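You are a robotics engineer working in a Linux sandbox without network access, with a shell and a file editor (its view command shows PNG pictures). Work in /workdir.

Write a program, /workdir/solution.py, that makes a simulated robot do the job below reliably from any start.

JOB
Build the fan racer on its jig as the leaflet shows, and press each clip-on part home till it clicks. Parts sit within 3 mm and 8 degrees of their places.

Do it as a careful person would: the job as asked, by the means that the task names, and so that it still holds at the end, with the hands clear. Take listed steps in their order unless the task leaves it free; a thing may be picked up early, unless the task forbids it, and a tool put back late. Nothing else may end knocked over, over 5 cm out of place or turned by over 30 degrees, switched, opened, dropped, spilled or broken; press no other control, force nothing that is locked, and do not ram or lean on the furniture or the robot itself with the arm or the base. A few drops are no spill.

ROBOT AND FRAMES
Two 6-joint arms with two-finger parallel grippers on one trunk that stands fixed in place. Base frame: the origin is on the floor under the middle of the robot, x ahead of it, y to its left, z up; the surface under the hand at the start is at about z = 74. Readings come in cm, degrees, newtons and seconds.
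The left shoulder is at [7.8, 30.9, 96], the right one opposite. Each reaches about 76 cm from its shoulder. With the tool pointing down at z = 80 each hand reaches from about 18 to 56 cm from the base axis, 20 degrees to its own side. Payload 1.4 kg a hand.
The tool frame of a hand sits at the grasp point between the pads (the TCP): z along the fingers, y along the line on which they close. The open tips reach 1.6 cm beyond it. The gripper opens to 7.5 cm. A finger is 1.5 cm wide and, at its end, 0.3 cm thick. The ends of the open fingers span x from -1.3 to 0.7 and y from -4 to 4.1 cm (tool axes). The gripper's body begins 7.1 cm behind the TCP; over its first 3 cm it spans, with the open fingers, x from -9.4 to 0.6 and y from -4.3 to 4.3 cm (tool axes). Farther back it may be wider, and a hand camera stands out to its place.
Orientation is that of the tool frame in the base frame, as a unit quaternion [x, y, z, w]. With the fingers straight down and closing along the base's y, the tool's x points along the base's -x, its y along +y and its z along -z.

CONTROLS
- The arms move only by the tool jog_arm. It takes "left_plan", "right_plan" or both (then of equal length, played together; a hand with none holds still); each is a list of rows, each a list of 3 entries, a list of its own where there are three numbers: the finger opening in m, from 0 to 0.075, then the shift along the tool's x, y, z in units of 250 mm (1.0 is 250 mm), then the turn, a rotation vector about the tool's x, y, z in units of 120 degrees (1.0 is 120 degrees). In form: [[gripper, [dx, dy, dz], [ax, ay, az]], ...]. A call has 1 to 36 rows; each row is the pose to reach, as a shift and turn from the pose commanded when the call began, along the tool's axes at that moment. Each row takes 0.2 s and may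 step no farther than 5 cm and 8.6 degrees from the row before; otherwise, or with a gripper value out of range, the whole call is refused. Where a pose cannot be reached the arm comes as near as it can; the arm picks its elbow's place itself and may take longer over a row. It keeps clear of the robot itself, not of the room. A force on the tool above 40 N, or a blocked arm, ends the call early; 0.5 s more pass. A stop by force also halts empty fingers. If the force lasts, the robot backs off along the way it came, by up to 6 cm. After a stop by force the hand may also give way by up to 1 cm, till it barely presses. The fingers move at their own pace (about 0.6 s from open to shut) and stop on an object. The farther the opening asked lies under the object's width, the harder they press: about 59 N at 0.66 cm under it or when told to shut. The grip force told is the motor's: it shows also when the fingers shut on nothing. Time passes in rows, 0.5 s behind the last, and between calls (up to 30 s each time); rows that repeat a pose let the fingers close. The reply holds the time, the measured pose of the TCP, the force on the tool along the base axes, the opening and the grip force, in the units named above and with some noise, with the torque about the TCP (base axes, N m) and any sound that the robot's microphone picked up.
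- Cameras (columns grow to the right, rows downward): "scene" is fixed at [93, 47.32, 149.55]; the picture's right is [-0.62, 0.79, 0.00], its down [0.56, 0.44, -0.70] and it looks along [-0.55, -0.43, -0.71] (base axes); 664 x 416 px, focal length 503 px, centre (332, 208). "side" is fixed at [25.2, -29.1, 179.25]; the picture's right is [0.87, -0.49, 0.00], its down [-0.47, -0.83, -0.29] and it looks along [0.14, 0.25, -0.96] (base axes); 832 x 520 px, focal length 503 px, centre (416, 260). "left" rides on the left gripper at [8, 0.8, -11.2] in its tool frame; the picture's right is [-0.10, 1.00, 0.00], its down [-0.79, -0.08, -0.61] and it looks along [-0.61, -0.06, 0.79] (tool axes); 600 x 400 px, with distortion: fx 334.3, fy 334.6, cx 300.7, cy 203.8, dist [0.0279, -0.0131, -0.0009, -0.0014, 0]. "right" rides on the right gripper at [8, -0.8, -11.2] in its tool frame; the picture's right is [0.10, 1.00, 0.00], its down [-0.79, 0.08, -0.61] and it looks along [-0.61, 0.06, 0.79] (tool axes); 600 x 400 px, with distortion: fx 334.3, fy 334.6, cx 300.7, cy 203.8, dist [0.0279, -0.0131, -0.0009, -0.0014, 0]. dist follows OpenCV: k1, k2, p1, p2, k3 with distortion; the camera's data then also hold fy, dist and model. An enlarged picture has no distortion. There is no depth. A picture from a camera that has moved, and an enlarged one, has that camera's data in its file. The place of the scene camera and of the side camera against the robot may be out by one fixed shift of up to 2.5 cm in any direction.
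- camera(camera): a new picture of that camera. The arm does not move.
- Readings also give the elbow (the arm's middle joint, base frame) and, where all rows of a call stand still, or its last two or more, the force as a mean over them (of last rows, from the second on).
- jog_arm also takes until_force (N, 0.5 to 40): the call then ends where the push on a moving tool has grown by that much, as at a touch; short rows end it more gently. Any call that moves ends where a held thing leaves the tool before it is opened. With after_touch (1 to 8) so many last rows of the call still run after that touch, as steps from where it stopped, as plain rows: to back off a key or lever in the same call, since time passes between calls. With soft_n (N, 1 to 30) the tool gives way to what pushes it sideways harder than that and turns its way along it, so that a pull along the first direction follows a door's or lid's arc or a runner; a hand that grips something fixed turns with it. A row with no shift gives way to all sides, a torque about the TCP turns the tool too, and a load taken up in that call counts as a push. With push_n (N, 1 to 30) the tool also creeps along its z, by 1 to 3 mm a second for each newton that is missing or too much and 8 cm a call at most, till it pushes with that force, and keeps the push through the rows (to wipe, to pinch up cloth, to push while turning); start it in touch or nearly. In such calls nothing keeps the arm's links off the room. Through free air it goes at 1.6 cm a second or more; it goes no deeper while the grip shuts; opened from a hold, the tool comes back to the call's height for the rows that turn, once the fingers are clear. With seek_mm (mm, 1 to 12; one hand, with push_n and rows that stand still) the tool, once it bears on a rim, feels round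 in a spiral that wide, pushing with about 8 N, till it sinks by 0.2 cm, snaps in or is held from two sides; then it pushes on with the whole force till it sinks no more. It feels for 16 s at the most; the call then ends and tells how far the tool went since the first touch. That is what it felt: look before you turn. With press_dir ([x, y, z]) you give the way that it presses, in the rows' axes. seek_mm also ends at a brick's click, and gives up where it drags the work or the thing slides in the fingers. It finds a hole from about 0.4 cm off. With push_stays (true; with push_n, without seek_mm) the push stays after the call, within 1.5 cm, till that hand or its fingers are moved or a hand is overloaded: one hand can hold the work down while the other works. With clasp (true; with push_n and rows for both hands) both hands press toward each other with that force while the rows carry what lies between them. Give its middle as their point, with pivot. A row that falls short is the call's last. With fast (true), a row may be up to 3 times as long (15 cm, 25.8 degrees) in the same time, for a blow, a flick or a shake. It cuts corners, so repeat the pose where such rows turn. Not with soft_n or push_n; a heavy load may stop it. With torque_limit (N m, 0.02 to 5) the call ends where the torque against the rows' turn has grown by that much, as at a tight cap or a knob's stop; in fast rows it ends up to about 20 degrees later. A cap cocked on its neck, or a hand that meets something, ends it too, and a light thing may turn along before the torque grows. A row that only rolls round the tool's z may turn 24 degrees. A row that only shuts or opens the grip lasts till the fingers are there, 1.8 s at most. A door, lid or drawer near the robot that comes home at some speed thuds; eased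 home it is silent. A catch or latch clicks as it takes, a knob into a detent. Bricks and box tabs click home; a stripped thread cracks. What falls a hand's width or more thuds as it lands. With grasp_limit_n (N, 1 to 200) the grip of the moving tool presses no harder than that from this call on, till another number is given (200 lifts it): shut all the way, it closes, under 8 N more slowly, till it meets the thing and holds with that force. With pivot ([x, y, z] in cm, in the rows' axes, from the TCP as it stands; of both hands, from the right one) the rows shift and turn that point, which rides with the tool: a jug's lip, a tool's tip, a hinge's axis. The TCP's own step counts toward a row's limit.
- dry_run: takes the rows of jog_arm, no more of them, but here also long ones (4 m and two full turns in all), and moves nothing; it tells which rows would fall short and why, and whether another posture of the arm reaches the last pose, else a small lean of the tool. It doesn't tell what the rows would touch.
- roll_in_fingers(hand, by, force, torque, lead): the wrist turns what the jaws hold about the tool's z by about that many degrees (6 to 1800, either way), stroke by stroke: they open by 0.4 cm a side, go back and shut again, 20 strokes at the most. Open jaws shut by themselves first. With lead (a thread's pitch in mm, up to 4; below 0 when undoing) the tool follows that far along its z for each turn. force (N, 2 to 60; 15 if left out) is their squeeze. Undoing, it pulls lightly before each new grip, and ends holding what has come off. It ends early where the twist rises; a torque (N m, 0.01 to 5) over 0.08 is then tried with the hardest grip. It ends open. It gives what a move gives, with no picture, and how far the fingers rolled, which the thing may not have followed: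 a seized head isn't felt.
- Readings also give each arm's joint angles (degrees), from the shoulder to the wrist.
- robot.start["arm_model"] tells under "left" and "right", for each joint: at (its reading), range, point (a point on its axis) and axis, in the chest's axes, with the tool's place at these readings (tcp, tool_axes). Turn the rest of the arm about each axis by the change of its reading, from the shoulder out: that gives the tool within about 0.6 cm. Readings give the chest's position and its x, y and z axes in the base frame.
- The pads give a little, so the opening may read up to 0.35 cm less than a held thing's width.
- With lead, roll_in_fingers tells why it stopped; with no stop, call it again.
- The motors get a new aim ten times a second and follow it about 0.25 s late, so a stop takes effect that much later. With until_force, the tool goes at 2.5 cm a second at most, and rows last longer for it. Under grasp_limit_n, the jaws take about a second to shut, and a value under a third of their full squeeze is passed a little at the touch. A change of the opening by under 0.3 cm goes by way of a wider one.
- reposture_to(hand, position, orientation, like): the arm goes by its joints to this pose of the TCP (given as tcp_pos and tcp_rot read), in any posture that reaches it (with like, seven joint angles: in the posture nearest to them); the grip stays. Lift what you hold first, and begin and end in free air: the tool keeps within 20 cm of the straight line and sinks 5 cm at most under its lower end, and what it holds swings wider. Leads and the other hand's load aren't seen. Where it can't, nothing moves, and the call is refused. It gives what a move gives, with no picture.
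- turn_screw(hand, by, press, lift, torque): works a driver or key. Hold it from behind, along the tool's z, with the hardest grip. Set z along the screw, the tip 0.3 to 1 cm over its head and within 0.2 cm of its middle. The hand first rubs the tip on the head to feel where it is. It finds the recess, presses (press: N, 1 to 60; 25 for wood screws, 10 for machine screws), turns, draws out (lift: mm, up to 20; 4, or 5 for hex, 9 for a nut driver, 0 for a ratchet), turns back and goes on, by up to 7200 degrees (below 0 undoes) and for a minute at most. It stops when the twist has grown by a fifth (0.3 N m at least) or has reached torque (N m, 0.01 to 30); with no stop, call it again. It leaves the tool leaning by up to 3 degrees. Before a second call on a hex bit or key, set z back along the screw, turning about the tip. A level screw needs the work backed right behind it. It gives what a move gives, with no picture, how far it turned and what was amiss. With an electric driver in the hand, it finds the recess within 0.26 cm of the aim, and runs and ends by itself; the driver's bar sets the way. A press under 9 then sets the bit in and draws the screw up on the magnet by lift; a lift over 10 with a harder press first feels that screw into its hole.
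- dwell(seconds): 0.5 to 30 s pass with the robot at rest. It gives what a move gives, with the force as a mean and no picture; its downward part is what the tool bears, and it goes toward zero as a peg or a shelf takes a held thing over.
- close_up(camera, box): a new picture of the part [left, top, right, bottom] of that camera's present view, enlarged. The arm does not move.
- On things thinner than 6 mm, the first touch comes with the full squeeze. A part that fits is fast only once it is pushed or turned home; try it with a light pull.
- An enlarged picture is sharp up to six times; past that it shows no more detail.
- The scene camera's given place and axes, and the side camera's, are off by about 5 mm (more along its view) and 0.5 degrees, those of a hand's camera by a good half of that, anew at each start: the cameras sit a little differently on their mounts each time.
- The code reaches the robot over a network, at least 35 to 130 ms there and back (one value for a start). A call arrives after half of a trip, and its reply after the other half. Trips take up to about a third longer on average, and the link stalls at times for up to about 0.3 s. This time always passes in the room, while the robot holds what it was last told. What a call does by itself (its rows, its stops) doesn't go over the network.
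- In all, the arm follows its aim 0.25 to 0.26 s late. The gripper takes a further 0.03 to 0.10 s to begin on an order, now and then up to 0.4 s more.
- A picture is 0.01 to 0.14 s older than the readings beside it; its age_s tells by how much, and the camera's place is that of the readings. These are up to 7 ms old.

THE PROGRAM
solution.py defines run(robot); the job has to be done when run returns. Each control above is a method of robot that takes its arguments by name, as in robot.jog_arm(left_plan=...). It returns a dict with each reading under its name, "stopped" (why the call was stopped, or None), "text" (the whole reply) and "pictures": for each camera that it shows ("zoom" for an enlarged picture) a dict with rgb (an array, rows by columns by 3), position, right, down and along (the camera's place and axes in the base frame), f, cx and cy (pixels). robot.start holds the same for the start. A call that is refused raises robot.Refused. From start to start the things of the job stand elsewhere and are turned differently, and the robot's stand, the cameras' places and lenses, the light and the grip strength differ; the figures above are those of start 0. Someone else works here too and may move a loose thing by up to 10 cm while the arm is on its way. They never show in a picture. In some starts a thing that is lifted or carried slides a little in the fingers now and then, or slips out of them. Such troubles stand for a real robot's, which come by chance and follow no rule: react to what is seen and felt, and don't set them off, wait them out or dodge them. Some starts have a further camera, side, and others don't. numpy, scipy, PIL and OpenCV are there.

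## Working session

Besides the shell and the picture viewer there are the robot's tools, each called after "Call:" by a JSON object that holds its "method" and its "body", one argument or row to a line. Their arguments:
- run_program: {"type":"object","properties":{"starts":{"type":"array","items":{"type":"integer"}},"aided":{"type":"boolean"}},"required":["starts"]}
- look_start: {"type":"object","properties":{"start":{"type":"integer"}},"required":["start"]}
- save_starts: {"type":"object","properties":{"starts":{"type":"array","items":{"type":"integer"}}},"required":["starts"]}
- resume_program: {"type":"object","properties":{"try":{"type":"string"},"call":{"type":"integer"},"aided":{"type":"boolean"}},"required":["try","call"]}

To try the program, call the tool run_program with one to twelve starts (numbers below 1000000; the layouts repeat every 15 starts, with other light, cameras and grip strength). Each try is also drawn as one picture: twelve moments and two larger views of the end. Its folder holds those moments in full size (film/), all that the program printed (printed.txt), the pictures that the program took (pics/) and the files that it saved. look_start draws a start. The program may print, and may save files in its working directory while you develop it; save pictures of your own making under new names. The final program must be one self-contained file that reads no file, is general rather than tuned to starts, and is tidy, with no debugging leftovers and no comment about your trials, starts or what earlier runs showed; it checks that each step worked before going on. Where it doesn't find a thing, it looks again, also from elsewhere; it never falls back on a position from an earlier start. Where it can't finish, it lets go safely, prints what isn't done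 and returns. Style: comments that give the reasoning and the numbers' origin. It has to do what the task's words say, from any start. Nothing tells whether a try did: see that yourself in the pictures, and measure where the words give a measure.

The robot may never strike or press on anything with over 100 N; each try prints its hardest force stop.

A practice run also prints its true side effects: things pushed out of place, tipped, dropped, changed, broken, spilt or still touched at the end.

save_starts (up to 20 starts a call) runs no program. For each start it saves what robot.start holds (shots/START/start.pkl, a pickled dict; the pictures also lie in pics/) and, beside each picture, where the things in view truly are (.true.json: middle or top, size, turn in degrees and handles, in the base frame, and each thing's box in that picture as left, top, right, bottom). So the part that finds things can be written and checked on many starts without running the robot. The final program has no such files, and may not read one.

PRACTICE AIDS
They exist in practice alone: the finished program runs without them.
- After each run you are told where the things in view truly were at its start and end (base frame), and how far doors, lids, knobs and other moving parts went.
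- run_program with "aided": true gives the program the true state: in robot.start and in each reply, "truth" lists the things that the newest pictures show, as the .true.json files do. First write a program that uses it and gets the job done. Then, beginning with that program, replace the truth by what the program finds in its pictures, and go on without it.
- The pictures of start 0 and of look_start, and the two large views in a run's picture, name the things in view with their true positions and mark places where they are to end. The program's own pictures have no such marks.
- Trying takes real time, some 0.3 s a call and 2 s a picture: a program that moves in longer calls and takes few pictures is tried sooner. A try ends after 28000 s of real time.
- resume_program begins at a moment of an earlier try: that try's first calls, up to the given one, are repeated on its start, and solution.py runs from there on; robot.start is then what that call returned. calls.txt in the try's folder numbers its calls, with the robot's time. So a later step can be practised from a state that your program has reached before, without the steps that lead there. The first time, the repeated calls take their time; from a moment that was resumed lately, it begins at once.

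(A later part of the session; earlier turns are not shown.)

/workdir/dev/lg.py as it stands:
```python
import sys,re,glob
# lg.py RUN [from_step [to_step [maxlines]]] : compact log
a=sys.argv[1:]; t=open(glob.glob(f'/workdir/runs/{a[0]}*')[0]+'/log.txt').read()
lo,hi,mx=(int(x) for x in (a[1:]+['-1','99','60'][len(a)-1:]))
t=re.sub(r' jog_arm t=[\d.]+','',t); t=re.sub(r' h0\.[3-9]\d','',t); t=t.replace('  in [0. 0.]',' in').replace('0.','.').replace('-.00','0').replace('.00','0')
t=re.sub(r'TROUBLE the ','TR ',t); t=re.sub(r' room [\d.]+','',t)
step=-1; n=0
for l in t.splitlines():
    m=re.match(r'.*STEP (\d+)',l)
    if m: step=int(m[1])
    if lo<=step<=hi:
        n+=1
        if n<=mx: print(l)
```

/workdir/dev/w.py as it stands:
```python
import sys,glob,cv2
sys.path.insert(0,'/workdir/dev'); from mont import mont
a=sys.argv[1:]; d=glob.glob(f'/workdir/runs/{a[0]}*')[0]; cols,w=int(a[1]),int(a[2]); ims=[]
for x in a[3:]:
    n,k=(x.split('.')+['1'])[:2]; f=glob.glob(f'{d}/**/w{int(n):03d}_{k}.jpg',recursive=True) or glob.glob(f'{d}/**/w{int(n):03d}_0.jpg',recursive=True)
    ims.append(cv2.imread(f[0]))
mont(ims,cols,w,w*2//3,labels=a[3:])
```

Call:
{"method": "run_program", "body": {
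  "starts": [1,2,3,5,6,7,8,9,12,14],
  "aided": true
}}

```text
start 1: the program ran to its end; ended at 802 s after 634 calls; force stops 0; side effects: racer propeller is still touched; picture: runs/024_start1/film.png
truly, at the start (base frame, cm): racer wheel set middle [37.9, 36.6, 75.9], turned 161.0 degrees; racer wheel set middle [34.7, 22.1, 77.1], turned 153.0 degrees; racer battery middle [32.4, -26.0, 76.0], turned 73.0 degrees; racer motor middle [55.5, -35.8, 76.6], turned -180.0 degrees; axle keeper middle [57.1, 3.3, 75.9], turned -67.0 degrees; axle keeper middle [28.4, 13.3, 75.5], turned -147.0 degrees; bumper middle [42.7, 1.5, 76.2], turned 173.0 degrees; marker lamp middle [59.3, 26.4, 76.1], turned 23.0 degrees; marker lamp middle [32.7, -9.3, 76.1], turned -40.0 degrees; battery strap middle [34.8, -31.9, 76.3], turned 61.0 degrees; power jumper middle [59.9, -21.5, 76.2], turned 170.0 degrees; motor pylon middle [45.2, -44.0, 76.6], turned 49.0 degrees; motor clamp middle [51.2, -21.5, 76.7], turned -121.0 degrees; pink propeller middle [46.2, -35.0, 76.7], turned -90.0 degrees; fan guard middle [45.0, -27.0, 79.4], turned -90.0 degrees; tail fin middle [44.1, -16.7, 78.9], turned 106.0 degrees
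truly, at the end (base frame, cm): racer wheel set middle [37.9, 36.6, 75.9], turned 161.0 degrees; racer wheel set middle [34.7, 22.1, 77.1], turned 153.0 degrees; racer battery middle [32.4, -26.0, 76.0], turned 73.0 degrees; racer motor middle [49.4, -4.8, 79.6], turned -118.0 degrees; axle keeper middle [57.1, 3.3, 75.9], turned -67.0 degrees; axle keeper middle [28.3, 13.3, 75.5], turned -147.0 degrees; bumper middle [42.7, 1.5, 76.2], turned 173.0 degrees; marker lamp middle [59.3, 26.4, 76.1], turned 23.0 degrees; marker lamp middle [32.7, -9.3, 76.1], turned -40.0 degrees; battery strap middle [34.8, -31.9, 76.3], turned 61.0 degrees; power jumper middle [59.9, -21.5, 76.2], turned 170.0 degrees; motor pylon middle [49.0, -7.3, 79.5], turned 159.0 degrees; motor clamp middle [49.8, -4.7, 79.4], turned 159.0 degrees; pink propeller middle [49.9, -13.3, 81.7], turned -1.0 degrees; fan guard middle [36.2, -16.3, 79.4], turned -60.0 degrees; tail fin middle [44.1, -16.6, 78.9], turned 106.0 degrees
abort

start 2: the program ran to its end; ended at 608 s after 446 calls; force stops 0; side effects: none; picture: runs/024_start2/film.png
truly, at the start (base frame, cm): racer wheel set middle [38.0, 39.9, 76.6], turned 179.0 degrees; racer wheel set middle [53.2, 38.2, 76.6], turned 127.0 degrees; racer battery middle [31.7, -19.3, 76.0], turned -121.0 degrees; racer motor middle [55.5, -30.8, 76.6], turned -180.0 degrees; axle keeper middle [38.8, 30.0, 75.9], turned -76.0 degrees; axle keeper middle [43.8, 32.2, 75.9], turned 29.0 degrees; bumper middle [27.5, 15.8, 75.0], turned -10.0 degrees; marker lamp middle [44.3, 37.9, 74.9], turned -167.0 degrees; marker lamp middle [31.1, 8.9, 76.1], turned -170.0 degrees; battery strap middle [43.1, 5.4, 76.3], turned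 155.0 degrees; power jumper middle [57.8, -4.3, 76.2], turned 67.0 degrees; motor pylon middle [58.9, 3.6, 77.2], turned 97.0 degrees; motor clamp middle [32.4, -1.4, 76.7], turned 43.0 degrees; pink propeller middle [46.2, -30.0, 76.7], turned -90.0 degrees; fan guard middle [45.0, -22.0, 79.4], turned -90.0 degrees; tail fin middle [60.1, -34.3, 78.9], turned -92.0 degrees
truly, at the end (base frame, cm): racer wheel set middle [38.0, 39.9, 76.6], turned 179.0 degrees; racer wheel set middle [53.2, 38.2, 76.6], turned 127.0 degrees; racer battery middle [31.7, -19.3, 76.0], turned -121.0 degrees; racer motor middle [50.0, -5.9, 81.0], turned 178.0 degrees; axle keeper middle [38.8, 30.0, 75.9], turned -76.0 degrees; axle keeper middle [43.8, 32.2, 75.9], turned 29.0 degrees; bumper middle [27.5, 15.8, 75.0], turned -10.0 degrees; marker lamp middle [44.3, 37.9, 74.9], turned -167.0 degrees; marker lamp middle [31.1, 8.9, 76.1], turned -170.0 degrees; battery strap middle [43.1, 5.4, 76.3], turned 155.0 degrees; power jumper middle [57.8, -4.3, 76.2], turned 67.0 degrees; motor pylon middle [50.0, -5.5, 78.6], turned -92.0 degrees; motor clamp middle [50.0, -5.5, 81.3], turned 89.0 degrees; pink propeller middle [50.0, -8.5, 80.5], turned 178.0 degrees; fan guard middle [50.0, -9.9, 80.8], turned -90.0 degrees; tail fin middle [50.0, -12.4, 80.3], turned -90.0 degrees
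The fan racer is built.

start 3: the program ran to its end; ended at 606 s after 480 calls; force stops 0; side effects: none; picture: runs/024_start3/film.png
truly, at the start (base frame, cm): racer wheel set middle [41.0, 39.3, 76.6], turned 176.0 degrees; racer wheel set middle [50.6, 15.8, 77.1], turned -167.0 degrees; racer battery middle [40.2, -0.4, 76.0], turned -173.0 degrees; racer motor middle [65.5, -30.8, 76.6], turned -180.0 degrees; axle keeper middle [43.4, 29.1, 75.9], turned -5.0 degrees; axle keeper middle [51.8, 1.4, 75.9], turned 11.0 degrees; bumper middle [55.7, 38.5, 75.5], turned 90.0 degrees; marker lamp middle [38.0, 31.1, 74.9], turned -95.0 degrees; marker lamp middle [66.1, 35.1, 76.1], turned -70.0 degrees; battery strap middle [40.3, -7.6, 75.8], turned 77.0 degrees; power jumper middle [69.9, 2.3, 76.2], turned 150.0 degrees; motor pylon middle [60.5, -16.7, 77.2], turned 5.0 degrees; motor clamp middle [38.8, -19.6, 76.1], turned 102.0 degrees; pink propeller middle [56.2, -30.0, 76.7], turned -90.0 degrees; fan guard middle [55.0, -22.0, 79.4], turned -90.0 degrees; tail fin middle [46.1, -12.1, 78.9], turned -11.0 degrees
truly, at the end (base frame, cm): racer wheel set middle [41.0, 39.3, 76.6], turned 176.0 degrees; racer wheel set middle [50.6, 15.8, 77.1], turned -167.0 degrees; racer battery middle [40.2, -0.4, 76.0], turned -173.0 degrees; racer motor middle [59.9, -6.0, 81.0], turned 0.0 degrees; axle keeper middle [43.4, 29.1, 75.9], turned -5.0 degrees; axle keeper middle [51.8, 1.4, 75.9], turned 11.0 degrees; bumper middle [55.7, 38.5, 75.5], turned 90.0 degrees; marker lamp middle [38.0, 31.1, 74.9], turned -95.0 degrees; marker lamp middle [66.1, 35.1, 76.1], turned -70.0 degrees; battery strap middle [40.3, -7.6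, 75.8], turned 77.0 degrees; power jumper middle [69.9, 2.3, 76.2], turned 150.0 degrees; motor pylon middle [60.0, -5.6, 78.6], turned -90.0 degrees; motor clamp middle [60.0, -5.6, 81.3], turned 89.0 degrees; pink propeller middle [56.4, -30.2, 76.7], turned -121.0 degrees; fan guard middle [48.4, -20.2, 79.4], turned -120.0 degrees; tail fin middle [46.1, -12.1, 78.9], turned -11.0 degrees
Not fitted: propeller, fin, guard

start 5: the program ran to its end; ended at 381 s after 248 calls; force stops 0; side effects: racer motor is still touched; picture: runs/024_start5/film.png
truly, at the start (base frame, cm): racer wheel set middle [44.9, 8.7, 77.1], turned 37.0 degrees; racer wheel set middle [52.7, 41.1, 77.1], turned -98.0 degrees; racer battery middle [48.1, 20.0, 76.0], turned 106.0 degrees; racer motor middle [60.5, -25.8, 76.6], turned -180.0 degrees; axle keeper middle [32.8, 22.1, 75.3], turned 76.0 degrees; axle keeper middle [33.8, 15.7, 75.6], turned -138.0 degrees; bumper middle [37.3, 43.8, 75.6], turned 106.0 degrees; marker lamp middle [59.7, 14.9, 76.1], turned -97.0 degrees; marker lamp middle [48.6, -1.2, 76.1], turned -36.0 degrees; battery strap middle [44.6, -26.3, 76.3], turned 32.0 degrees; power jumper middle [63.1, -6.3, 76.2], turned -126.0 degrees; motor pylon middle [41.6, -16.9, 77.2], turned 132.0 degrees; motor clamp middle [37.5, -4.4, 76.7], turned -58.0 degrees; pink propeller middle [51.2, -25.0, 76.7], turned -90.0 degrees; fan guard middle [50.0, -17.0, 79.4], turned -90.0 degrees; tail fin middle [67.8, -21.8, 77.7], turned -140.0 degrees
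truly, at the end (base frame, cm): racer wheel set middle [44.9, 8.7, 77.1], turned 37.0 degrees; racer wheel set middle [52.7, 41.1, 77.1], turned -98.0 degrees; racer battery middle [48.1, 20.0, 76.0], turned 106.0 degrees; racer motor middle [28.4, -44.0, 99.6], turned 151.0 degrees; axle keeper middle [32.8, 22.1, 75.3], turned 76.0 degrees; axle keeper middle [33.7, 15.7, 75.6], turned -138.0 degrees; bumper middle [37.3, 43.8, 75.5], turned 105.0 degrees; marker lamp middle [59.7, 14.9, 76.1], turned -97.0 degrees; marker lamp middle [48.6, -1.2, 76.1], turned -36.0 degrees; battery strap middle [44.6, -26.3, 76.3], turned 32.0 degrees; power jumper middle [63.1, -6.3, 76.2], turned -126.0 degrees; motor pylon middle [55.0, -0.6, 78.6], turned -90.0 degrees; motor clamp middle [37.5, -4.4, 76.7], turned -58.0 degrees; pink propeller middle [52.0, -23.4, 76.1], turned -136.0 degrees; fan guard middle [50.0, -17.0, 79.4], turned -90.0 degrees; tail fin middle [67.8, -21.8, 77.7], turned -140.0 degrees
Not fitted: motor, clamp, propeller, fin, guard

start 6: the program ran to its end; ended at 801 s after 479 calls; force stops 0; side effects: none; picture: runs/024_start6/film.png
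truly, at the start (base frame, cm): racer wheel set middle [35.6, 30.3, 75.9], turned 82.0 degrees; racer wheel set middle [37.9, 21.9, 77.1], turned 10.0 degrees; racer battery middle [28.5, -8.1, 75.7], turned 117.0 degrees; racer motor middle [55.5, -40.8, 76.6], turned -180.0 degrees; axle keeper middle [46.0, 8.9, 75.9], turned 112.0 degrees; axle keeper middle [44.4, 27.7, 75.6], turned -129.0 degrees; bumper middle [28.8, 17.2, 76.0], turned -95.0 degrees; marker lamp middle [30.9, -21.2, 76.1], turned -133.0 degrees; marker lamp middle [60.5, -9.3, 76.1], turned -23.0 degrees; battery strap middle [59.2, -24.2, 76.3], turned 77.0 degrees; power jumper middle [30.1, -41.0, 76.2], turned 152.0 degrees; motor pylon middle [29.6, -33.9, 77.2], turned -149.0 degrees; motor clamp middle [43.4, -11.1, 76.7], turned 176.0 degrees; pink propeller middle [46.2, -40.0, 76.7], turned -90.0 degrees; fan guard middle [45.0, -32.0, 79.4], turned -90.0 degrees; tail fin middle [37.5, -9.0, 78.9], turned 133.0 degrees
truly, at the end (base frame, cm): racer wheel set middle [35.6, 30.3, 75.9], turned 82.0 degrees; racer wheel set middle [37.9, 21.9, 77.1], turned 10.0 degrees; racer battery middle [28.5, -8.1, 75.7], turned 117.0 degrees; racer motor middle [50.0, -14.7, 81.6], turned -90.0 degrees; axle keeper middle [46.0, 8.9, 75.9], turned 112.0 degrees; axle keeper middle [44.4, 27.7, 75.6], turned -129.0 degrees; bumper middle [28.8, 17.2, 76.0], turned -95.0 degrees; marker lamp middle [30.9, -21.2, 76.1], turned -133.0 degrees; marker lamp middle [60.5, -9.3, 76.1], turned -23.0 degrees; battery strap middle [59.2, -24.2, 76.3], turned 77.0 degrees; power jumper middle [30.1, -41.0, 76.2], turned 152.0 degrees; motor pylon middle [50.1, -15.0, 79.1], turned -84.0 degrees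; motor clamp middle [50.1, -14.6, 82.0], turned -85.0 degrees; pink propeller middle [50.3, -17.3, 81.6], turned 170.0 degrees; fan guard middle [36.4, -31.0, 79.4], turned -90.0 degrees; tail fin middle [37.5, -9.0, 78.9], turned 133.0 degrees
abort

start 7: the program ran to its end; ended at 554 s after 395 calls; force stops 0; side effects: none; picture: runs/024_start7/film.png
truly, at the start (base frame, cm): racer wheel set middle [50.2, 38.8, 76.6], turned 149.0 degrees; racer wheel set middle [65.0, 35.3, 76.6], turned 83.0 degrees; racer battery middle [36.6, 18.3, 76.0], turned 96.0 degrees; racer motor middle [60.5, -30.8, 76.6], turned -180.0 degrees; axle keeper middle [41.5, 15.4, 75.9], turned -117.0 degrees; axle keeper middle [50.9, 30.0, 75.9], turned -141.0 degrees; bumper middle [43.5, 29.1, 76.2], turned -146.0 degrees; marker lamp middle [57.5, 15.5, 76.1], turned 9.0 degrees; marker lamp middle [63.6, 26.6, 76.1], turned -70.0 degrees; battery strap middle [36.3, -1.1, 76.3], turned -67.0 degrees; power jumper middle [42.0, -39.2, 74.7], turned 164.0 degrees; motor pylon middle [48.3, 7.5, 77.2], turned 154.0 degrees; motor clamp middle [33.4, -33.3, 76.1], turned -104.0 degrees; pink propeller middle [51.2, -30.0, 76.7], turned -90.0 degrees; fan guard middle [50.0, -22.0, 79.4], turned -90.0 degrees; tail fin middle [48.0, -1.8, 78.9], turned -74.0 degrees
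truly, at the end (base frame, cm): racer wheel set middle [50.2, 38.8, 76.6], turned 149.0 degrees; racer wheel set middle [65.0, 35.3, 76.6], turned 83.0 degrees; racer battery middle [36.6, 18.3, 76.0], turned 96.0 degrees; racer motor middle [54.8, -6.0, 81.0], turned 180.0 degrees; axle keeper middle [41.5, 15.4, 75.9], turned -117.0 degrees; axle keeper middle [50.9, 30.0, 75.9], turned -141.0 degrees; bumper middle [43.5, 29.1, 76.2], turned -146.0 degrees; marker lamp middle [57.5, 15.5, 76.1], turned 9.0 degrees; marker lamp middle [63.6, 26.6, 76.1], turned -70.0 degrees; battery strap middle [36.3, -1.1, 76.3], turned -67.0 degrees; power jumper middle [42.0, -39.2, 74.7], turned 164.0 degrees; motor pylon middle [55.0, -5.6, 78.6], turned -90.0 degrees; motor clamp middle [55.0, -5.6, 81.3], turned 90.0 degrees; pink propeller middle [50.8, -29.9, 77.0], turned -106.0 degrees; fan guard middle [50.0, -22.0, 79.4], turned -90.0 degrees; tail fin middle [48.0, -1.8, 78.9], turned -74.0 degrees
Not fitted: propeller, fin, guard

start 8: the program ran to its end; ended at 589 s after 447 calls; force stops 0; side effects: none; picture: runs/024_start8/film.png
truly, at the start (base frame, cm): racer wheel set middle [30.9, 32.5, 76.6], turned 95.0 degrees; racer wheel set middle [57.9, 10.5, 77.1], turned 110.0 degrees; racer battery middle [42.5, 9.1, 76.0], turned -21.0 degrees; racer motor middle [55.5, -30.8, 76.6], turned -180.0 degrees; axle keeper middle [39.2, 38.7, 75.4], turned -34.0 degrees; axle keeper middle [32.7, 14.5, 75.9], turned -39.0 degrees; bumper middle [47.3, 38.3, 75.5], turned -90.0 degrees; marker lamp middle [58.5, 17.3, 76.1], turned -177.0 degrees; marker lamp middle [40.1, 26.7, 76.1], turned 170.0 degrees; battery strap middle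 [35.1, -22.1, 76.3], turned -152.0 degrees; power jumper middle [41.4, -6.6, 76.2], turned 37.0 degrees; motor pylon middle [33.3, -36.0, 77.2], turned 36.0 degrees; motor clamp middle [40.2, -16.7, 76.7], turned 141.0 degrees; pink propeller middle [46.2, -30.0, 76.7], turned -90.0 degrees; fan guard middle [45.0, -22.0, 79.4], turned -90.0 degrees; tail fin middle [32.4, -9.9, 78.9], turned 49.0 degrees
truly, at the end (base frame, cm): racer wheel set middle [30.9, 32.5, 76.6], turned 95.0 degrees; racer wheel set middle [57.9, 10.5, 77.1], turned 110.0 degrees; racer battery middle [42.5, 9.1, 76.0], turned -21.0 degrees; racer motor middle [54.4, 1.2, 77.7], turned -73.0 degrees; axle keeper middle [39.2, 38.8, 75.4], turned -33.0 degrees; axle keeper middle [32.7, 14.5, 75.9], turned -39.0 degrees; bumper middle [47.3, 38.3, 75.5], turned -90.0 degrees; marker lamp middle [58.5, 17.3, 76.1], turned -177.0 degrees; marker lamp middle [40.1, 26.7, 76.1], turned 170.0 degrees; battery strap middle [35.1, -22.1, 76.3], turned -152.0 degrees; power jumper middle [41.4, -6.6, 76.2], turned 38.0 degrees; motor pylon middle [49.3, -2.7, 79.2], turned -130.0 degrees; motor clamp middle [54.3, 2.2, 77.4], turned -26.0 degrees; pink propeller middle [57.0, 1.4, 77.4], turned 103.0 degrees; fan guard middle [50.0, -10.0, 80.8], turned -90.0 degrees; tail fin middle [49.9, -12.4, 80.3], turned -90.0 degrees
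The fan racer is built.

start 9: the program ran to its end; ended at 802 s after 467 calls; force stops 0; side effects: none; picture: runs/024_start9/film.png
truly, at the start (base frame, cm): racer wheel set middle [58.3, 8.2, 77.1], turned -40.0 degrees; racer wheel set middle [47.3, 34.4, 76.6], turned 163.0 degrees; racer battery middle [34.9, -10.5, 76.0], turned -94.0 degrees; racer motor middle [55.5, -35.8, 76.6], turned -180.0 degrees; axle keeper middle [28.0, 31.5, 75.4], turned 147.0 degrees; axle keeper middle [59.4, -12.4, 75.9], turned 139.0 degrees; bumper middle [30.9, 10.9, 76.2], turned -34.0 degrees; marker lamp middle [53.0, 20.9, 76.1], turned -30.0 degrees; marker lamp middle [57.0, 29.2, 76.1], turned -81.0 degrees; battery strap middle [29.6, 2.7, 75.8], turned -117.0 degrees; power jumper middle [40.3, -32.3, 76.2], turned -130.0 degrees; motor pylon middle [58.7, -28.0, 77.2], turned -36.0 degrees; motor clamp middle [50.5, -20.2, 76.7], turned 89.0 degrees; pink propeller middle [46.2, -35.0, 76.7], turned -90.0 degrees; fan guard middle [45.0, -27.0, 79.4], turned -90.0 degrees; tail fin middle [30.9, -19.6, 78.9], turned -46.0 degrees
truly, at the end (base frame, cm): racer wheel set middle [58.3, 8.3, 77.1], turned -40.0 degrees; racer wheel set middle [47.3, 34.4, 76.6], turned 163.0 degrees; racer battery middle [34.9, -10.4, 76.0], turned -94.0 degrees; racer motor middle [49.8, -9.1, 81.6], turned -78.0 degrees; axle keeper middle [27.9, 31.5, 75.4], turned 148.0 degrees; axle keeper middle [59.4, -12.3, 75.9], turned 139.0 degrees; bumper middle [30.9, 11.0, 76.2], turned -34.0 degrees; marker lamp middle [53.0, 21.0, 76.1], turned -30.0 degrees; marker lamp middle [57.0, 29.3, 76.1], turned -81.0 degrees; battery strap middle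 [29.6, 2.7, 75.8], turned -117.0 degrees; power jumper middle [40.3, -32.2, 76.2], turned -130.0 degrees; motor pylon middle [50.0, -9.7, 79.2], turned -77.0 degrees; motor clamp middle [49.9, -9.0, 82.2], turned 99.0 degrees; pink propeller middle [50.4, -11.4, 82.8], turned -52.0 degrees; fan guard middle [39.6, -22.0, 79.4], turned -90.0 degrees; tail fin middle [30.9, -19.5, 78.9], turned -46.0 degrees
abort

start 12: the program ran to its end; ended at 802 s after 581 calls; force stops 0; side effects: racer chassis is still touched; racer propeller is still touched; picture: runs/024_start12/film.png
truly, at the start (base frame, cm): racer wheel set middle [58.1, 8.5, 77.1], turned 33.0 degrees; racer wheel set middle [36.0, 9.2, 77.1], turned 142.0 degrees; racer battery middle [28.9, -14.3, 75.9], turned -37.0 degrees; racer motor middle [55.5, -25.8, 76.6], turned -180.0 degrees; axle keeper middle [45.7, 40.7, 75.9], turned 5.0 degrees; axle keeper middle [31.1, 37.2, 75.9], turned 23.0 degrees; bumper middle [27.6, 28.4, 75.0], turned 8.0 degrees; marker lamp middle [60.4, 34.1, 76.1], turned -69.0 degrees; marker lamp middle [57.5, 22.3, 76.1], turned 158.0 degrees; battery strap middle [41.0, 21.3, 76.3], turned 66.0 degrees; power jumper middle [48.5, -33.6, 75.0], turned -53.0 degrees; motor pylon middle [60.8, -28.8, 77.2], turned 103.0 degrees; motor clamp middle [39.7, -24.4, 76.7], turned -140.0 degrees; pink propeller middle [46.2, -25.0, 76.7], turned -90.0 degrees; fan guard middle [45.0, -17.0, 79.4], turned -90.0 degrees; tail fin middle [38.4, -31.0, 78.9], turned 16.0 degrees
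truly, at the end (base frame, cm): racer wheel set middle [58.2, 8.6, 77.1], turned 33.0 degrees; racer wheel set middle [36.1, 9.3, 77.1], turned 142.0 degrees; racer battery middle [28.7, -14.3, 75.7], turned -36.0 degrees; racer motor middle [48.9, 5.5, 79.5], turned -114.0 degrees; axle keeper middle [45.7, 40.8, 75.9], turned 5.0 degrees; axle keeper middle [31.2, 37.2, 75.9], turned 23.0 degrees; bumper middle [27.6, 28.4, 75.0], turned 8.0 degrees; marker lamp middle [60.5, 34.2, 76.1], turned -69.0 degrees; marker lamp middle [57.6, 22.4, 76.1], turned 158.0 degrees; battery strap middle [41.1, 21.4, 76.3], turned 66.0 degrees; power jumper middle [49.0, -32.9, 75.0], turned -74.0 degrees; motor pylon middle [48.4, 3.1, 79.4], turned 160.0 degrees; motor clamp middle [49.4, 5.6, 79.4], turned 160.0 degrees; pink propeller middle [50.3, -4.8, 80.7], turned 179.0 degrees; fan guard middle [39.9, -11.0, 76.4], turned -117.0 degrees; tail fin middle [42.8, -5.8, 75.7], turned -21.0 degrees
abort

start 14: the program ran to its end; ended at 801 s after 619 calls; force stops 0; side effects: none; picture: runs/024_start14/film.png
truly, at the start (base frame, cm): racer wheel set middle [41.7, 30.4, 77.1], turned 77.0 degrees; racer wheel set middle [62.1, 14.4, 77.1], turned -72.0 degrees; racer battery middle [39.7, 8.7, 76.0], turned 17.0 degrees; racer motor middle [60.5, -35.8, 76.6], turned -180.0 degrees; axle keeper middle [48.9, 29.3, 75.9], turned -44.0 degrees; axle keeper middle [33.4, -2.6, 75.4], turned -177.0 degrees; bumper middle [56.8, 34.6, 75.0], turned -64.0 degrees; marker lamp middle [65.8, 4.8, 76.1], turned 20.0 degrees; marker lamp middle [63.6, -4.2, 76.1], turned 4.0 degrees; battery strap middle [47.7, -1.8, 76.3], turned 160.0 degrees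; power jumper middle [41.4, 18.1, 76.2], turned 120.0 degrees; motor pylon middle [64.4, -44.3, 76.5], turned 65.0 degrees; motor clamp middle [37.9, -35.7, 76.7], turned -21.0 degrees; pink propeller middle [51.2, -35.0, 76.7], turned -90.0 degrees; fan guard middle [50.0, -27.0, 79.4], turned -90.0 degrees; tail fin middle [40.2, -41.6, 78.9], turned -1.0 degrees
truly, at the end (base frame, cm): racer wheel set middle [41.7, 30.4, 77.1], turned 77.0 degrees; racer wheel set middle [62.1, 14.4, 77.1], turned -72.0 degrees; racer battery middle [39.7, 8.7, 76.0], turned 17.0 degrees; racer motor middle [54.9, -9.8, 81.5], turned -123.0 degrees; axle keeper middle [48.9, 29.3, 75.9], turned -44.0 degrees; axle keeper middle [33.3, -2.6, 75.4], turned -178.0 degrees; bumper middle [56.8, 34.6, 75.0], turned -64.0 degrees; marker lamp middle [65.8, 4.8, 76.1], turned 20.0 degrees; marker lamp middle [63.6, -4.2, 76.1], turned 4.0 degrees; battery strap middle [47.7, -1.8, 76.3], turned 160.0 degrees; power jumper middle [41.4, 18.1, 76.2], turned 120.0 degrees; motor pylon middle [55.1, -10.0, 79.1], turned -76.0 degrees; motor clamp middle [54.9, -9.3, 81.7], turned 104.0 degrees; pink propeller middle [50.7, -34.7, 76.8], turned -103.0 degrees; fan guard middle [42.4, -24.9, 79.4], turned -30.0 degrees; tail fin middle [40.2, -41.6, 78.9], turned -1.0 degrees
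abort
```

```bash
cd /workdir; for s in 2 3 7 8 1 6 9 12 14; do echo "== $s"; python3 dev/lg.py 024_start$s/ 12 12 30 2>/dev/null | grep -v -e '^ inspect' -e '^ take' -e 'set down' | sed -e 's/ t9[0-9] y[-.0-9]*//g' -e 's/ shot [0-9]*//g' | cut -c1-330; done
```

```text
== 2
== 3
== 7
== 8
== 1
== 6
== 9
== 12
== 14
```

```bash
cd /workdir; sed -i "s|t=open(glob.glob(f'/workdir/runs/{a\[0\]}\*')\[0\]+'/log.txt').read()|t=open(f'/workdir/runs/{a[0]}/log.txt').read()|" dev/lg.py; sed -i "s|d=glob.glob(f'/workdir/runs/{a\[0\]}\*')\[0\]|d=f'/workdir/runs/{a[0]}'|" dev/w.py; for s in 2 3 7 8 1 6 9 12 14; do echo "== $s"; python3 dev/lg.py 024_start$s 12 12 14 | grep -v -e '^ inspect' -e '^ take' -e 'set down' -e STEP | sed -E -e 's/ t9[0-9] y[-.0-9]*//g' -e 's/ shot [0-9]*//g' -e 's/\| motor [-.,0-9]* //' -e 's/ y-?[0-9]+\.0?//g'| cut -c1-260; done
```

```text
== 2
 (.03,-.04) TRUE | pylon 4.62,-.02,20 t0 | clamp 4.62,-.02,5.80 t1
 PULL <snap> .10,.01,.04 TRUE | pylon 4.62,-.02,20 t0 | clamp 4.62,-.02,4.70 t1 | propeller 29.02,-3.82,.10 t0
 <pop> open +1.21 jump -.01,-.02,-.06 deep <snap> w 4.14 F3 F6 F10 F15 TRUE | pylon 4.62,-.02,20 t0 | clamp 4.62,-.02,4.70 t0 | propeller 29.02,-3.82,.10 t0
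 TRUE | pylon 4.62,-.02,20 t0 | clamp 4.62,-.02,4.70 t0 | propeller 29.02,-3.82,.10 t0
 clamp done clicks 2 of 2
== 3
 (.01,-.11) (-.07,-.01) TRUE | pylon 6.62,-1.02,20 t0 | clamp 6.72,-1.02,5.90 t1
 PULL <snap> .03,-.08,-.09 TRUE | pylon 6.62,-1.02,20 t0 | clamp 6.62,-1.02,4.70 t1 | propeller 31.22,-4.62,.10 t0
 open +1.21 jump .33,.11,.10 clamp done clicks 2 of 2
== 7
 (-.02,.02) TRUE | pylon 6.12,.98,20 t0 | clamp 6.12,.88,5.90 t0
 PULL <snap, pop> -.01,.03,-.08 TRUE | pylon 6.12,.98,20 t0 | clamp 6.12,.98,4.70 t0 | propeller 3.42,-3.22,.40 t45
 lift -.02,.01,.04 TRUE | pylon 6.12,.88,2.10 t0 | clamp 6.12,.88,4.80 t0 | propeller 3.42,-3.22,.40 t45
 down -.09,-.02,0 F3 F6 TRUE | pylon 6.12,.88,20 t0 | clamp 6.12,.88,4.70 t0 | propeller 3.42,-3.22,.40 t45
 open +1.21 jump -.02,-.02,0 deep <snap> w 4.15 F3 F6 F10 F15 TRUE | pylon 6.12,.88,20 t1 | clamp 6.12,.88,4.70 t1 | propeller 3.42,-3.22,.40 t45
 TRUE | pylon 6.12,.98,20 t0 | clamp 6.12,.98,4.70 t0 | propeller 3.42,-3.22,.40 t45
 clamp done clicks 2 of 2
== 8
 (-.02,-.01) TRUE | pylon 4.62,1.98,20 t0 | clamp 4.52,1.98,5.70 t1
 PULL <snap> .05,.03,.05 TRUE | pylon 4.62,1.98,20 t0 | clamp 4.62,1.98,4.70 t1 | propeller 29.02,-1.82,.10 t0
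 open +1.21 jump .07,.05,.12 clamp done clicks 2 of 2
== 1
   (way short by 1.9)
 (.03,.13) (-.07,.09) (-.09,.10) (.01,.07) TRUE | pylon 7.12,-.52,20 t0 | clamp 7.12,-.62,5.70 t1
 LOOSE 0,0,.45 open +1.21 jump .07,.04,.11 TRUE | pylon 7.12,-.52,20 t0 | clamp 7.12,-.52,4.80 t0 | propeller 31.52,-4.32,.10 t0
 prod clamp right .1 -.06,.07,-.33 <snap> -.17,.15,-.52 73
 TRUE | pylon 7.12,-.52,20 t0 | clamp 7.12,-.52,4.70 t0 | propeller 31.52,-4.32,.10 t0
 clamp done clicks 2 of 2
== 6
 (-.05,.15) (.03,.06) TRUE | pylon 6.12,-.02,20 t0 | clamp 6.12,-.02,5.70 t1
 LOOSE .04,-.03,.31 open +1.21 jump .06,.07,.13 TRUE | pylon 6.12,-.02,20 t0 | clamp 6.22,-.02,4.80 t0 | propeller 3.52,-3.82,.10 t0
 prod clamp right .1 <snap> .01,-.02,-.43 56
 TRUE | pylon 6.12,-.02,20 t0 | clamp 6.12,-.02,4.70 t0 | propeller 3.52,-3.82,.10 t0
 clamp done clicks 2 of 2
== 9
 (.04,-.18) (-.06,-.09) (-.04,-.04) TRUE | pylon 2.62,-1.02,20 t0 | clamp 2.62,-1.02,5.60 t0
 LOOSE -.01,.11,.24 open +1.21 jump .04,.09,.23 TRUE | pylon 2.62,-1.02,20 t0 | clamp 2.62,-1.12,4.80 t0 | propeller 27.02,-4.82,.10 t0
 prod clamp right .1 -.01,-.02,-.32 <snap> -.11,.07,-.51 58
 TRUE | pylon 2.62,-1.02,20 t0 | clamp 2.62,-1.02,4.70 t0 | propeller 27.02,-4.82,.10 t0
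 clamp done clicks 2 of 2
== 12
 (-.13,.03) (0,-.02) TRUE | pylon 4.12,-.52,20 t0 | clamp 4.12,-.52,5.80 t1
 PULL -.06,.03,.21 <snap, pop> F3 TRUE t89 | pylon 4.12,-.52,20 t1 | clamp 4.12,-.62,4.70 t1 | propeller 28.52,-4.32,.10 t0
 lift -.02,.03,.62 TRUE t89 | pylon 4.12,-.52,2.60 t1 | clamp 4.12,-.52,5.30 t1 | propeller 28.52,-4.32,.10 t0
 down 0,.01,-.02 F3 F6 TRUE | pylon 4.02,-.52,20 t0 | clamp 4.02,-.52,4.70 t0 | propeller 28.52,-4.32,.10 t0
 open +1.21 jump .12,.19,-.04 deep <snap> w 4.14 F3 F6 F10 F15 TRUE | pylon 4.12,-.52,20 t1 | clamp 4.12,-.62,4.70 t1 | propeller 28.52,-4.32,.10 t0
 TRUE | pylon 4.12,-.52,20 t0 | clamp 4.12,-.52,4.70 t0 | propeller 28.52,-4.32,.10 t0
 clamp done clicks 2 of 2
== 14
 (.05,-.03) TRUE | pylon 6.62,-.52,20 t0 | clamp 6.62,-.62,5.60 t1
 LOOSE .06,-.04,.30 open +1.21 jump .01,.02,.05 TRUE | pylon 6.62,-.52,20 t0 | clamp 6.72,-.62,4.80 t0 | propeller 31.02,-4.32,.10 t0
 prod clamp right .1 -.02,.07,-.35 <snap> -.01,-.12,-.57 84
 TRUE | pylon 6.62,-.52,20 t0 | clamp 6.62,-.52,4.70 t0 | propeller 31.02,-4.32,.10 t0
 clamp done clicks 2 of 2
```

```bash
cd /workdir; cat > dev/lgx.sh <<'EOF'
#!/bin/sh
python3 dev/lg.py "$@" | sed -E -e 's/ believed [-.,0-9]* TRUE.*//' -e 's/ TRUE.*//' -e 's/ cpu=[0-9]+//' | cut -c1-${W:-230}
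EOF
chmod +x dev/lgx.sh; for s in 2 8 3 7; do echo "== $s"; dev/lgx.sh 024_start$s 13 15 42; done
```

```text
== 2
STEP 13 propeller t=323
 gauge .39 -.5,.4,.1° -.01,.19,.02 67
 inspect propeller 2 views sup .68 margin .15 at [  .  -3.5   1.5] tilt 0 69
 aside guard
 inspect guard 2 views sup .69 margin .24 at [ -.5 -22.    4.2] tilt 0 71
 take right cost 11.1 w 1.18/3.5 weak 1.3 tilt 6 [.79 .02 0] [.78 .02 0] off .10 width 1.12 sup .77 in hand -1.7,-.3,.3° .01,-.09,-.27 74
 open +1.21 jump -.01,-.05,.13 set down at [ -4. -18.   .] tilt 0 sup .79 .0,-.1,-.4° -.09,-.05,0 76
 take right cost 7.8 w 5.50/7.5 weak 2.0 tilt 44 [.64 .01 0] [.60 .02 1] off .06 width 5.4 sup .51 in hand -.4,.3,.9° .04,-.08,.05 79
   (way short by 1.7)
 in (.06,.03)
 <pop> F0:.16,-.15,.68 F3:.14,-.11,.70 <snap> F6:-.11,.13,-.07 F10:-.19,.14,-.19 <pop> F15:-.30,1.22,-2.09 HOME 82
 open +1.05 jump -.05,.04,.03 end .58
 accept .14 1.0 -.2,-.3,-.9° -.05,.01,.13 83
 (short of 2 clicks)
 prod propeller right .6 -.14,-.06,-.26 -.12,.19,-1.52 85
 prod clamp right .1 <snap> .15,.02,-.33 <snap> .18,-.17,-.51 87
 deep w 4.14 F3 F6 F10 F15 shot 90
 shot 91
STEP 14 fin t=502
 inspect fin 2 views sup .74 margin .44 at [ 14.6 -34.2   3.7] tilt 0 93
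 take right cost 7.0 w 3.28/5.6 weak 2.7 tilt 18 [.76 .08 1] [.80 .06 1] off .08 width 3.2 sup .78 in hand -.6,.1,-.4° .02,-.10,.01 96
 in (.01,.07)
 F0:-.05,.12,.92 F3:-.03,.07,.99 F6:.01,.04,1.02 miss 99
  in [ .05 -.05] (.13,-.18) (-.06,.11) (-.07,.01)
 <snap> F0:0,-.12,.18 HOME 103
 open +.44 jump -.03,.02,-.04 end .67
 accept .13 1.2 -1.2,.2,-.4° -.05,-.08,.08 104
STEP 15 guard t=571
 take right cost 5.8 w 1.18/3.5 weak 1.4 tilt 6 [.69 .06 0] [.66 .05 0] off .05 width 1.12 sup .68 in hand .9,.4,.9° .02,-.08,-.02 107
 h.29 in (.03,.01)
 <snap> F0:.04,-.09,.05 HOME 110
 open +.50 jump .04,-.02,.06 end .56
 accept .02 .5 .5,-.0,-.2° .01,-.02,0 111
END cpu 64.011810885
== 8
STEP 13 propeller t=256
 gauge .40 -1.8,.3,-.2° .04,.19,.03 58
 inspect propeller 2 views sup .63 margin .14 at [  .  -3.5   1.5] tilt 0 60
 aside guard
 inspect guard 2 views sup .57 margin .18 at [ -.5 -22.    4.2] tilt 0 62
 take right cost 11.1 w 1.18/3.5 weak 1.3 tilt 6 [.69 .05 0] [.67 .05 0] off .07 width 1.12 sup .68 in hand -1.3,-.4,.5° -.01,-.02,-.08 65
 open +1.21 jump .20,-.03,.37 set down at [ -5. -15.   .] tilt 0 sup .66 -.2,.0,-.4° .08,-.13,-.01 67
 take right cost 7.7 w 5.50/7.5 weak 2.0 tilt 44 [.57 .04 0] [.55 .05 1] off .05 width 5.4 sup .46 in hand -.8,.9,.3° .05,-.05,-.11 70
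 SLID .33 2.8,-1.6,-.2° -.03,-.04,.12 71
 in (.10,.02) (0,-.08)
 <pop> F0:.17,-.08,.46 F3:.04,.06,-.23 F6:-.21,.30,-1.10 miss 75
  in [-.05  .05] (.09,.04) (.10,.06) (.04,.11) (-.02,-.07)
 F0:-.15,0,.03 F3:-.16,.17,-.33 F6:-.23,.24,-.56 miss 80
 <snap, pop>  in [.1 .1] (.08,.34) (.34,.51) (.13,.41) (-.16,.12)
 <snap> F0:-.06,-.05,-.06 <pop> F3:-.13,-.01,-.23 F6:-.21,.07,-.50 HOME 85
 open +1.05 jump -.01,.01,0 end .36
 accept .23 4.1 3.4,-.6,-2.3° -.05,-.16,-.16 86
 (short of 2 clicks)
 prod propeller right .6 -.07,.03,-.39 -.12,.23,-.98 -.51,.88,-5.56 88
 prod clamp right .1 .05,-.08,-.59 .54,-1.41,-2.44 90
 deep w 3.39 F3 F6 F10 F15 shot 93
 shot 94
STEP 14 fin t=505
 inspect fin 2 views sup .61 margin .28 at [-13.   -9.9   3.7] tilt 0 96
 take right cost 3.7 w .20/2.5 weak 1.0 tilt 12 [.61 .05 0] [.58 .05 1] off .02 width .14 sup .51 in hand -.0,.5,.5° -.02,.02,-.11 99
 in (-.09,.06) (-.03,.05)
 <snap> F0:-.06,-.06,.08 HOME 103
 open +1.21 jump -.14,-.24,.60 end .54
 accept .08 .9 -.4,.2,-.8° .01,-.03,-.07 104
STEP 15 guard t=551
 take right cost 5.8 w 1.18/3.5 weak 2.1 tilt 12 [.59 .04 0] [.56 .04 0] off .10 width 1.12 sup .53 in hand -1.9,-.5,-.2° -.02,.27,.14 107
 in (.02,0)
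 <snap> F0:.04,-.14,.08 HOME 110
 open +1.21 jump .10,-.01,.22 end .53
 accept .03 .2 -.1,.2,-.1° 0,-.01,.02 111
END cpu 7.353776331
== 3
STEP 13 propeller t=354
 gauge .34 -.4,.3,.7° -.03,-.13,.01 73
 inspect propeller 2 views sup .62 margin .14 at [  .5 -31.    1.5] tilt 0 75
 aside guard
 inspect guard 2 views sup .61 margin .26 at [ -.5 -22.    4.2] tilt 0 77
 take right cost 11.7 w 1.18/3.5 weak 1.4 tilt 6 [.59 .06 0] [.64 .07 0] off .04 width 1.12 sup .54 in hand .3,-.8,-.7° .01,.04,.02 80
 open +1.21 jump .01,.01,-.03 set down at [ -7. -2.   .] tilt 0 sup .67 -.2,.4,.2° -.17,-.08,-.05 82
 aside guard
 take right cost 11.6 w 1.18/3.5 weak 1.3 tilt 6 [.67 .05 0] [.67 .09 0] off .02 width 1.15 sup .72 in hand -1.4,.0,-.5° -.01,.11,-.03 85
 open +1.21 jump .11,.06,.28 set down at [ -7. -2.   .] tilt 0 sup .74 .1,-.3,.4° -.08,.06,.01 87
 aside guard
 take right cost 11.5 w 1.18/3.5 weak 1.3 tilt 6 [.69 0 0] [.67 .04 0] off .10 width 1.12 sup .73 in hand -1.1,.2,-.7° .01,.07,-.13 90
 open +1.21 jump .23,.14,.42 set down at [ -7. -2.   .] tilt 0 sup .72 .0,-.2,-.0° -.09,.13,0 92
 aside guard
 take right cost 11.5 w 1.18/3.5 weak 1.3 tilt 6 [.71 .01 0] [.72 .04 0] off .12 width 1.15 sup .70 in hand -.2,-2.2,2.3° .01,-.01,.28 95
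 open +1.21 jump .11,-.04,.17 set down at [ -7. -2.   .] tilt 0 sup .67 -.2,.1,.0° .08,-.16,-.01 97
 aside guard
 take right cost 11.5 w 1.18/3.5 weak 1.3 tilt 6 [.65 .02 0] [.66 .05 0] off .08 width 1.12 sup .70 in hand -2.2,-.6,.3° 0,.12,-.03 100
 open +1.23 jump .18,-.11,.23 set down at [ -7. -2.   .] tilt 0 sup .49 -.1,-.1,.1° -.13,-.12,-.01 102
 aside guard
 take right cost 11.5 w 1.18/3.5 weak 1.3 tilt 6 [.68 .15 0] [.66 .20 1] off .08 width 1.15 sup .72 in hand -2.1,.2,-.6° 0,.12,-.05 105
 open +1.21 jump .08,.02,.25 set down at [ -7. -2.   .] tilt 0 sup .72 -.1,-.1,.2° 0,.19,0 107
 aside guard
 take right cost 11.5 w 1.18/3.5 weak 1.3 tilt 6 [.73 .03 0] [.67 .02 0] off .08 width 1.12 sup .70 in hand -1.8,.6,-.3° 0,.22,-.09 110
 open +1.21 jump -.01,.01,.07 set down at [ -7. -2.   .] tilt 0 sup .74 .1,-.3,.2° -.04,.02,.01 112
 aside guard
 take right cost 11.5 w 1.18/3.5 weak 1.3 tilt 6 [.69 .06 0] [.70 .05 0] off .09 width 1.15 sup .74 in hand -1.4,-.1,-.3° 0,.07,-.09 115
 open +1.21 jump .01,.01,-.02 set down at [ -7. -2.   .] tilt 0 sup .65 -.2,.0,-.1° .10,-.17,-.01 117
 aside guard
 take right cost 11.5 w 1.18/3.5 weak 1.3 tilt 6 [.70 .01 0] [.63 .02 0] off .09 width 1.15 sup .72 in hand -1.9,.1,-.6° 0,.14,.07 120
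 open +1.21 jump .22,.18,.40 set down at [ -7. -2.   .] tilt 0 sup .72 .1,-.3,-.0° -.02,.13,.01 122
 aside guard
 take right cost 11.5 w 1.18/3.5 weak 1.3 tilt 6 [.69 .02 0] [.73 .03 0] off .06 width 1.15 sup .70 in hand -1.8,-.9,.8° .01,.09,0 125
 open +1.21 jump .03,-.01,.06 set down at [ -7. -2.   .] tilt 0 sup .68 -.3,-.0,.2° -.05,-.21,0 127
END cpu 68.596534459
== 7
STEP 13 propeller t=445
 gauge .36 -.1,.5,.1° -.07,-.13,.01 88
 inspect propeller 2 views sup .67 margin .16 at [ -.3 -3.4   1.5] tilt 45 90
 TR propeller can't be gripped where it lies 90
 inspect propeller 2 views sup .64 margin .14 at [  .4 -29.9   1.7] tilt 45 92
 TR propeller can't be gripped where it lies 92
 inspect propeller 2 views sup .66 margin .16 at [  .4 -29.9   1.8] tilt 45 94
 TR propeller can't be gripped where it lies 94
 inspect propeller 2 views sup .58 margin .13 at [  .3 -29.9   1.7] tilt 44 96
 TR propeller can't be gripped where it lies 96
 inspect propeller 2 views sup .67 margin .16 at [  .4 -29.9   1.8] tilt 45 98
 TR propeller can't be gripped where it lies 98
 inspect propeller 2 views sup .67 margin .16 at [  .2 -3.7   2. ] tilt 45 100
 TR propeller can't be gripped where it lies 100
 inspect propeller 2 views sup .67 margin .17 at [  .4 -29.9   1.8] tilt 45 102
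 TR propeller can't be gripped where it lies 102
 inspect propeller 2 views sup .67 margin .16 at [  .4 -29.9   1.8] tilt 45 104
 TR propeller can't be gripped where it lies 104
 inspect propeller 2 views sup .68 margin .18 at [  .4 -29.9   1.8] tilt 45 106
 TR propeller can't be gripped where it lies 106
 inspect propeller 2 views sup .67 margin .15 at [  .2 -3.7   2. ] tilt 45 108
 TR propeller can't be gripped where it lies 108
END cpu 5.968642912
```

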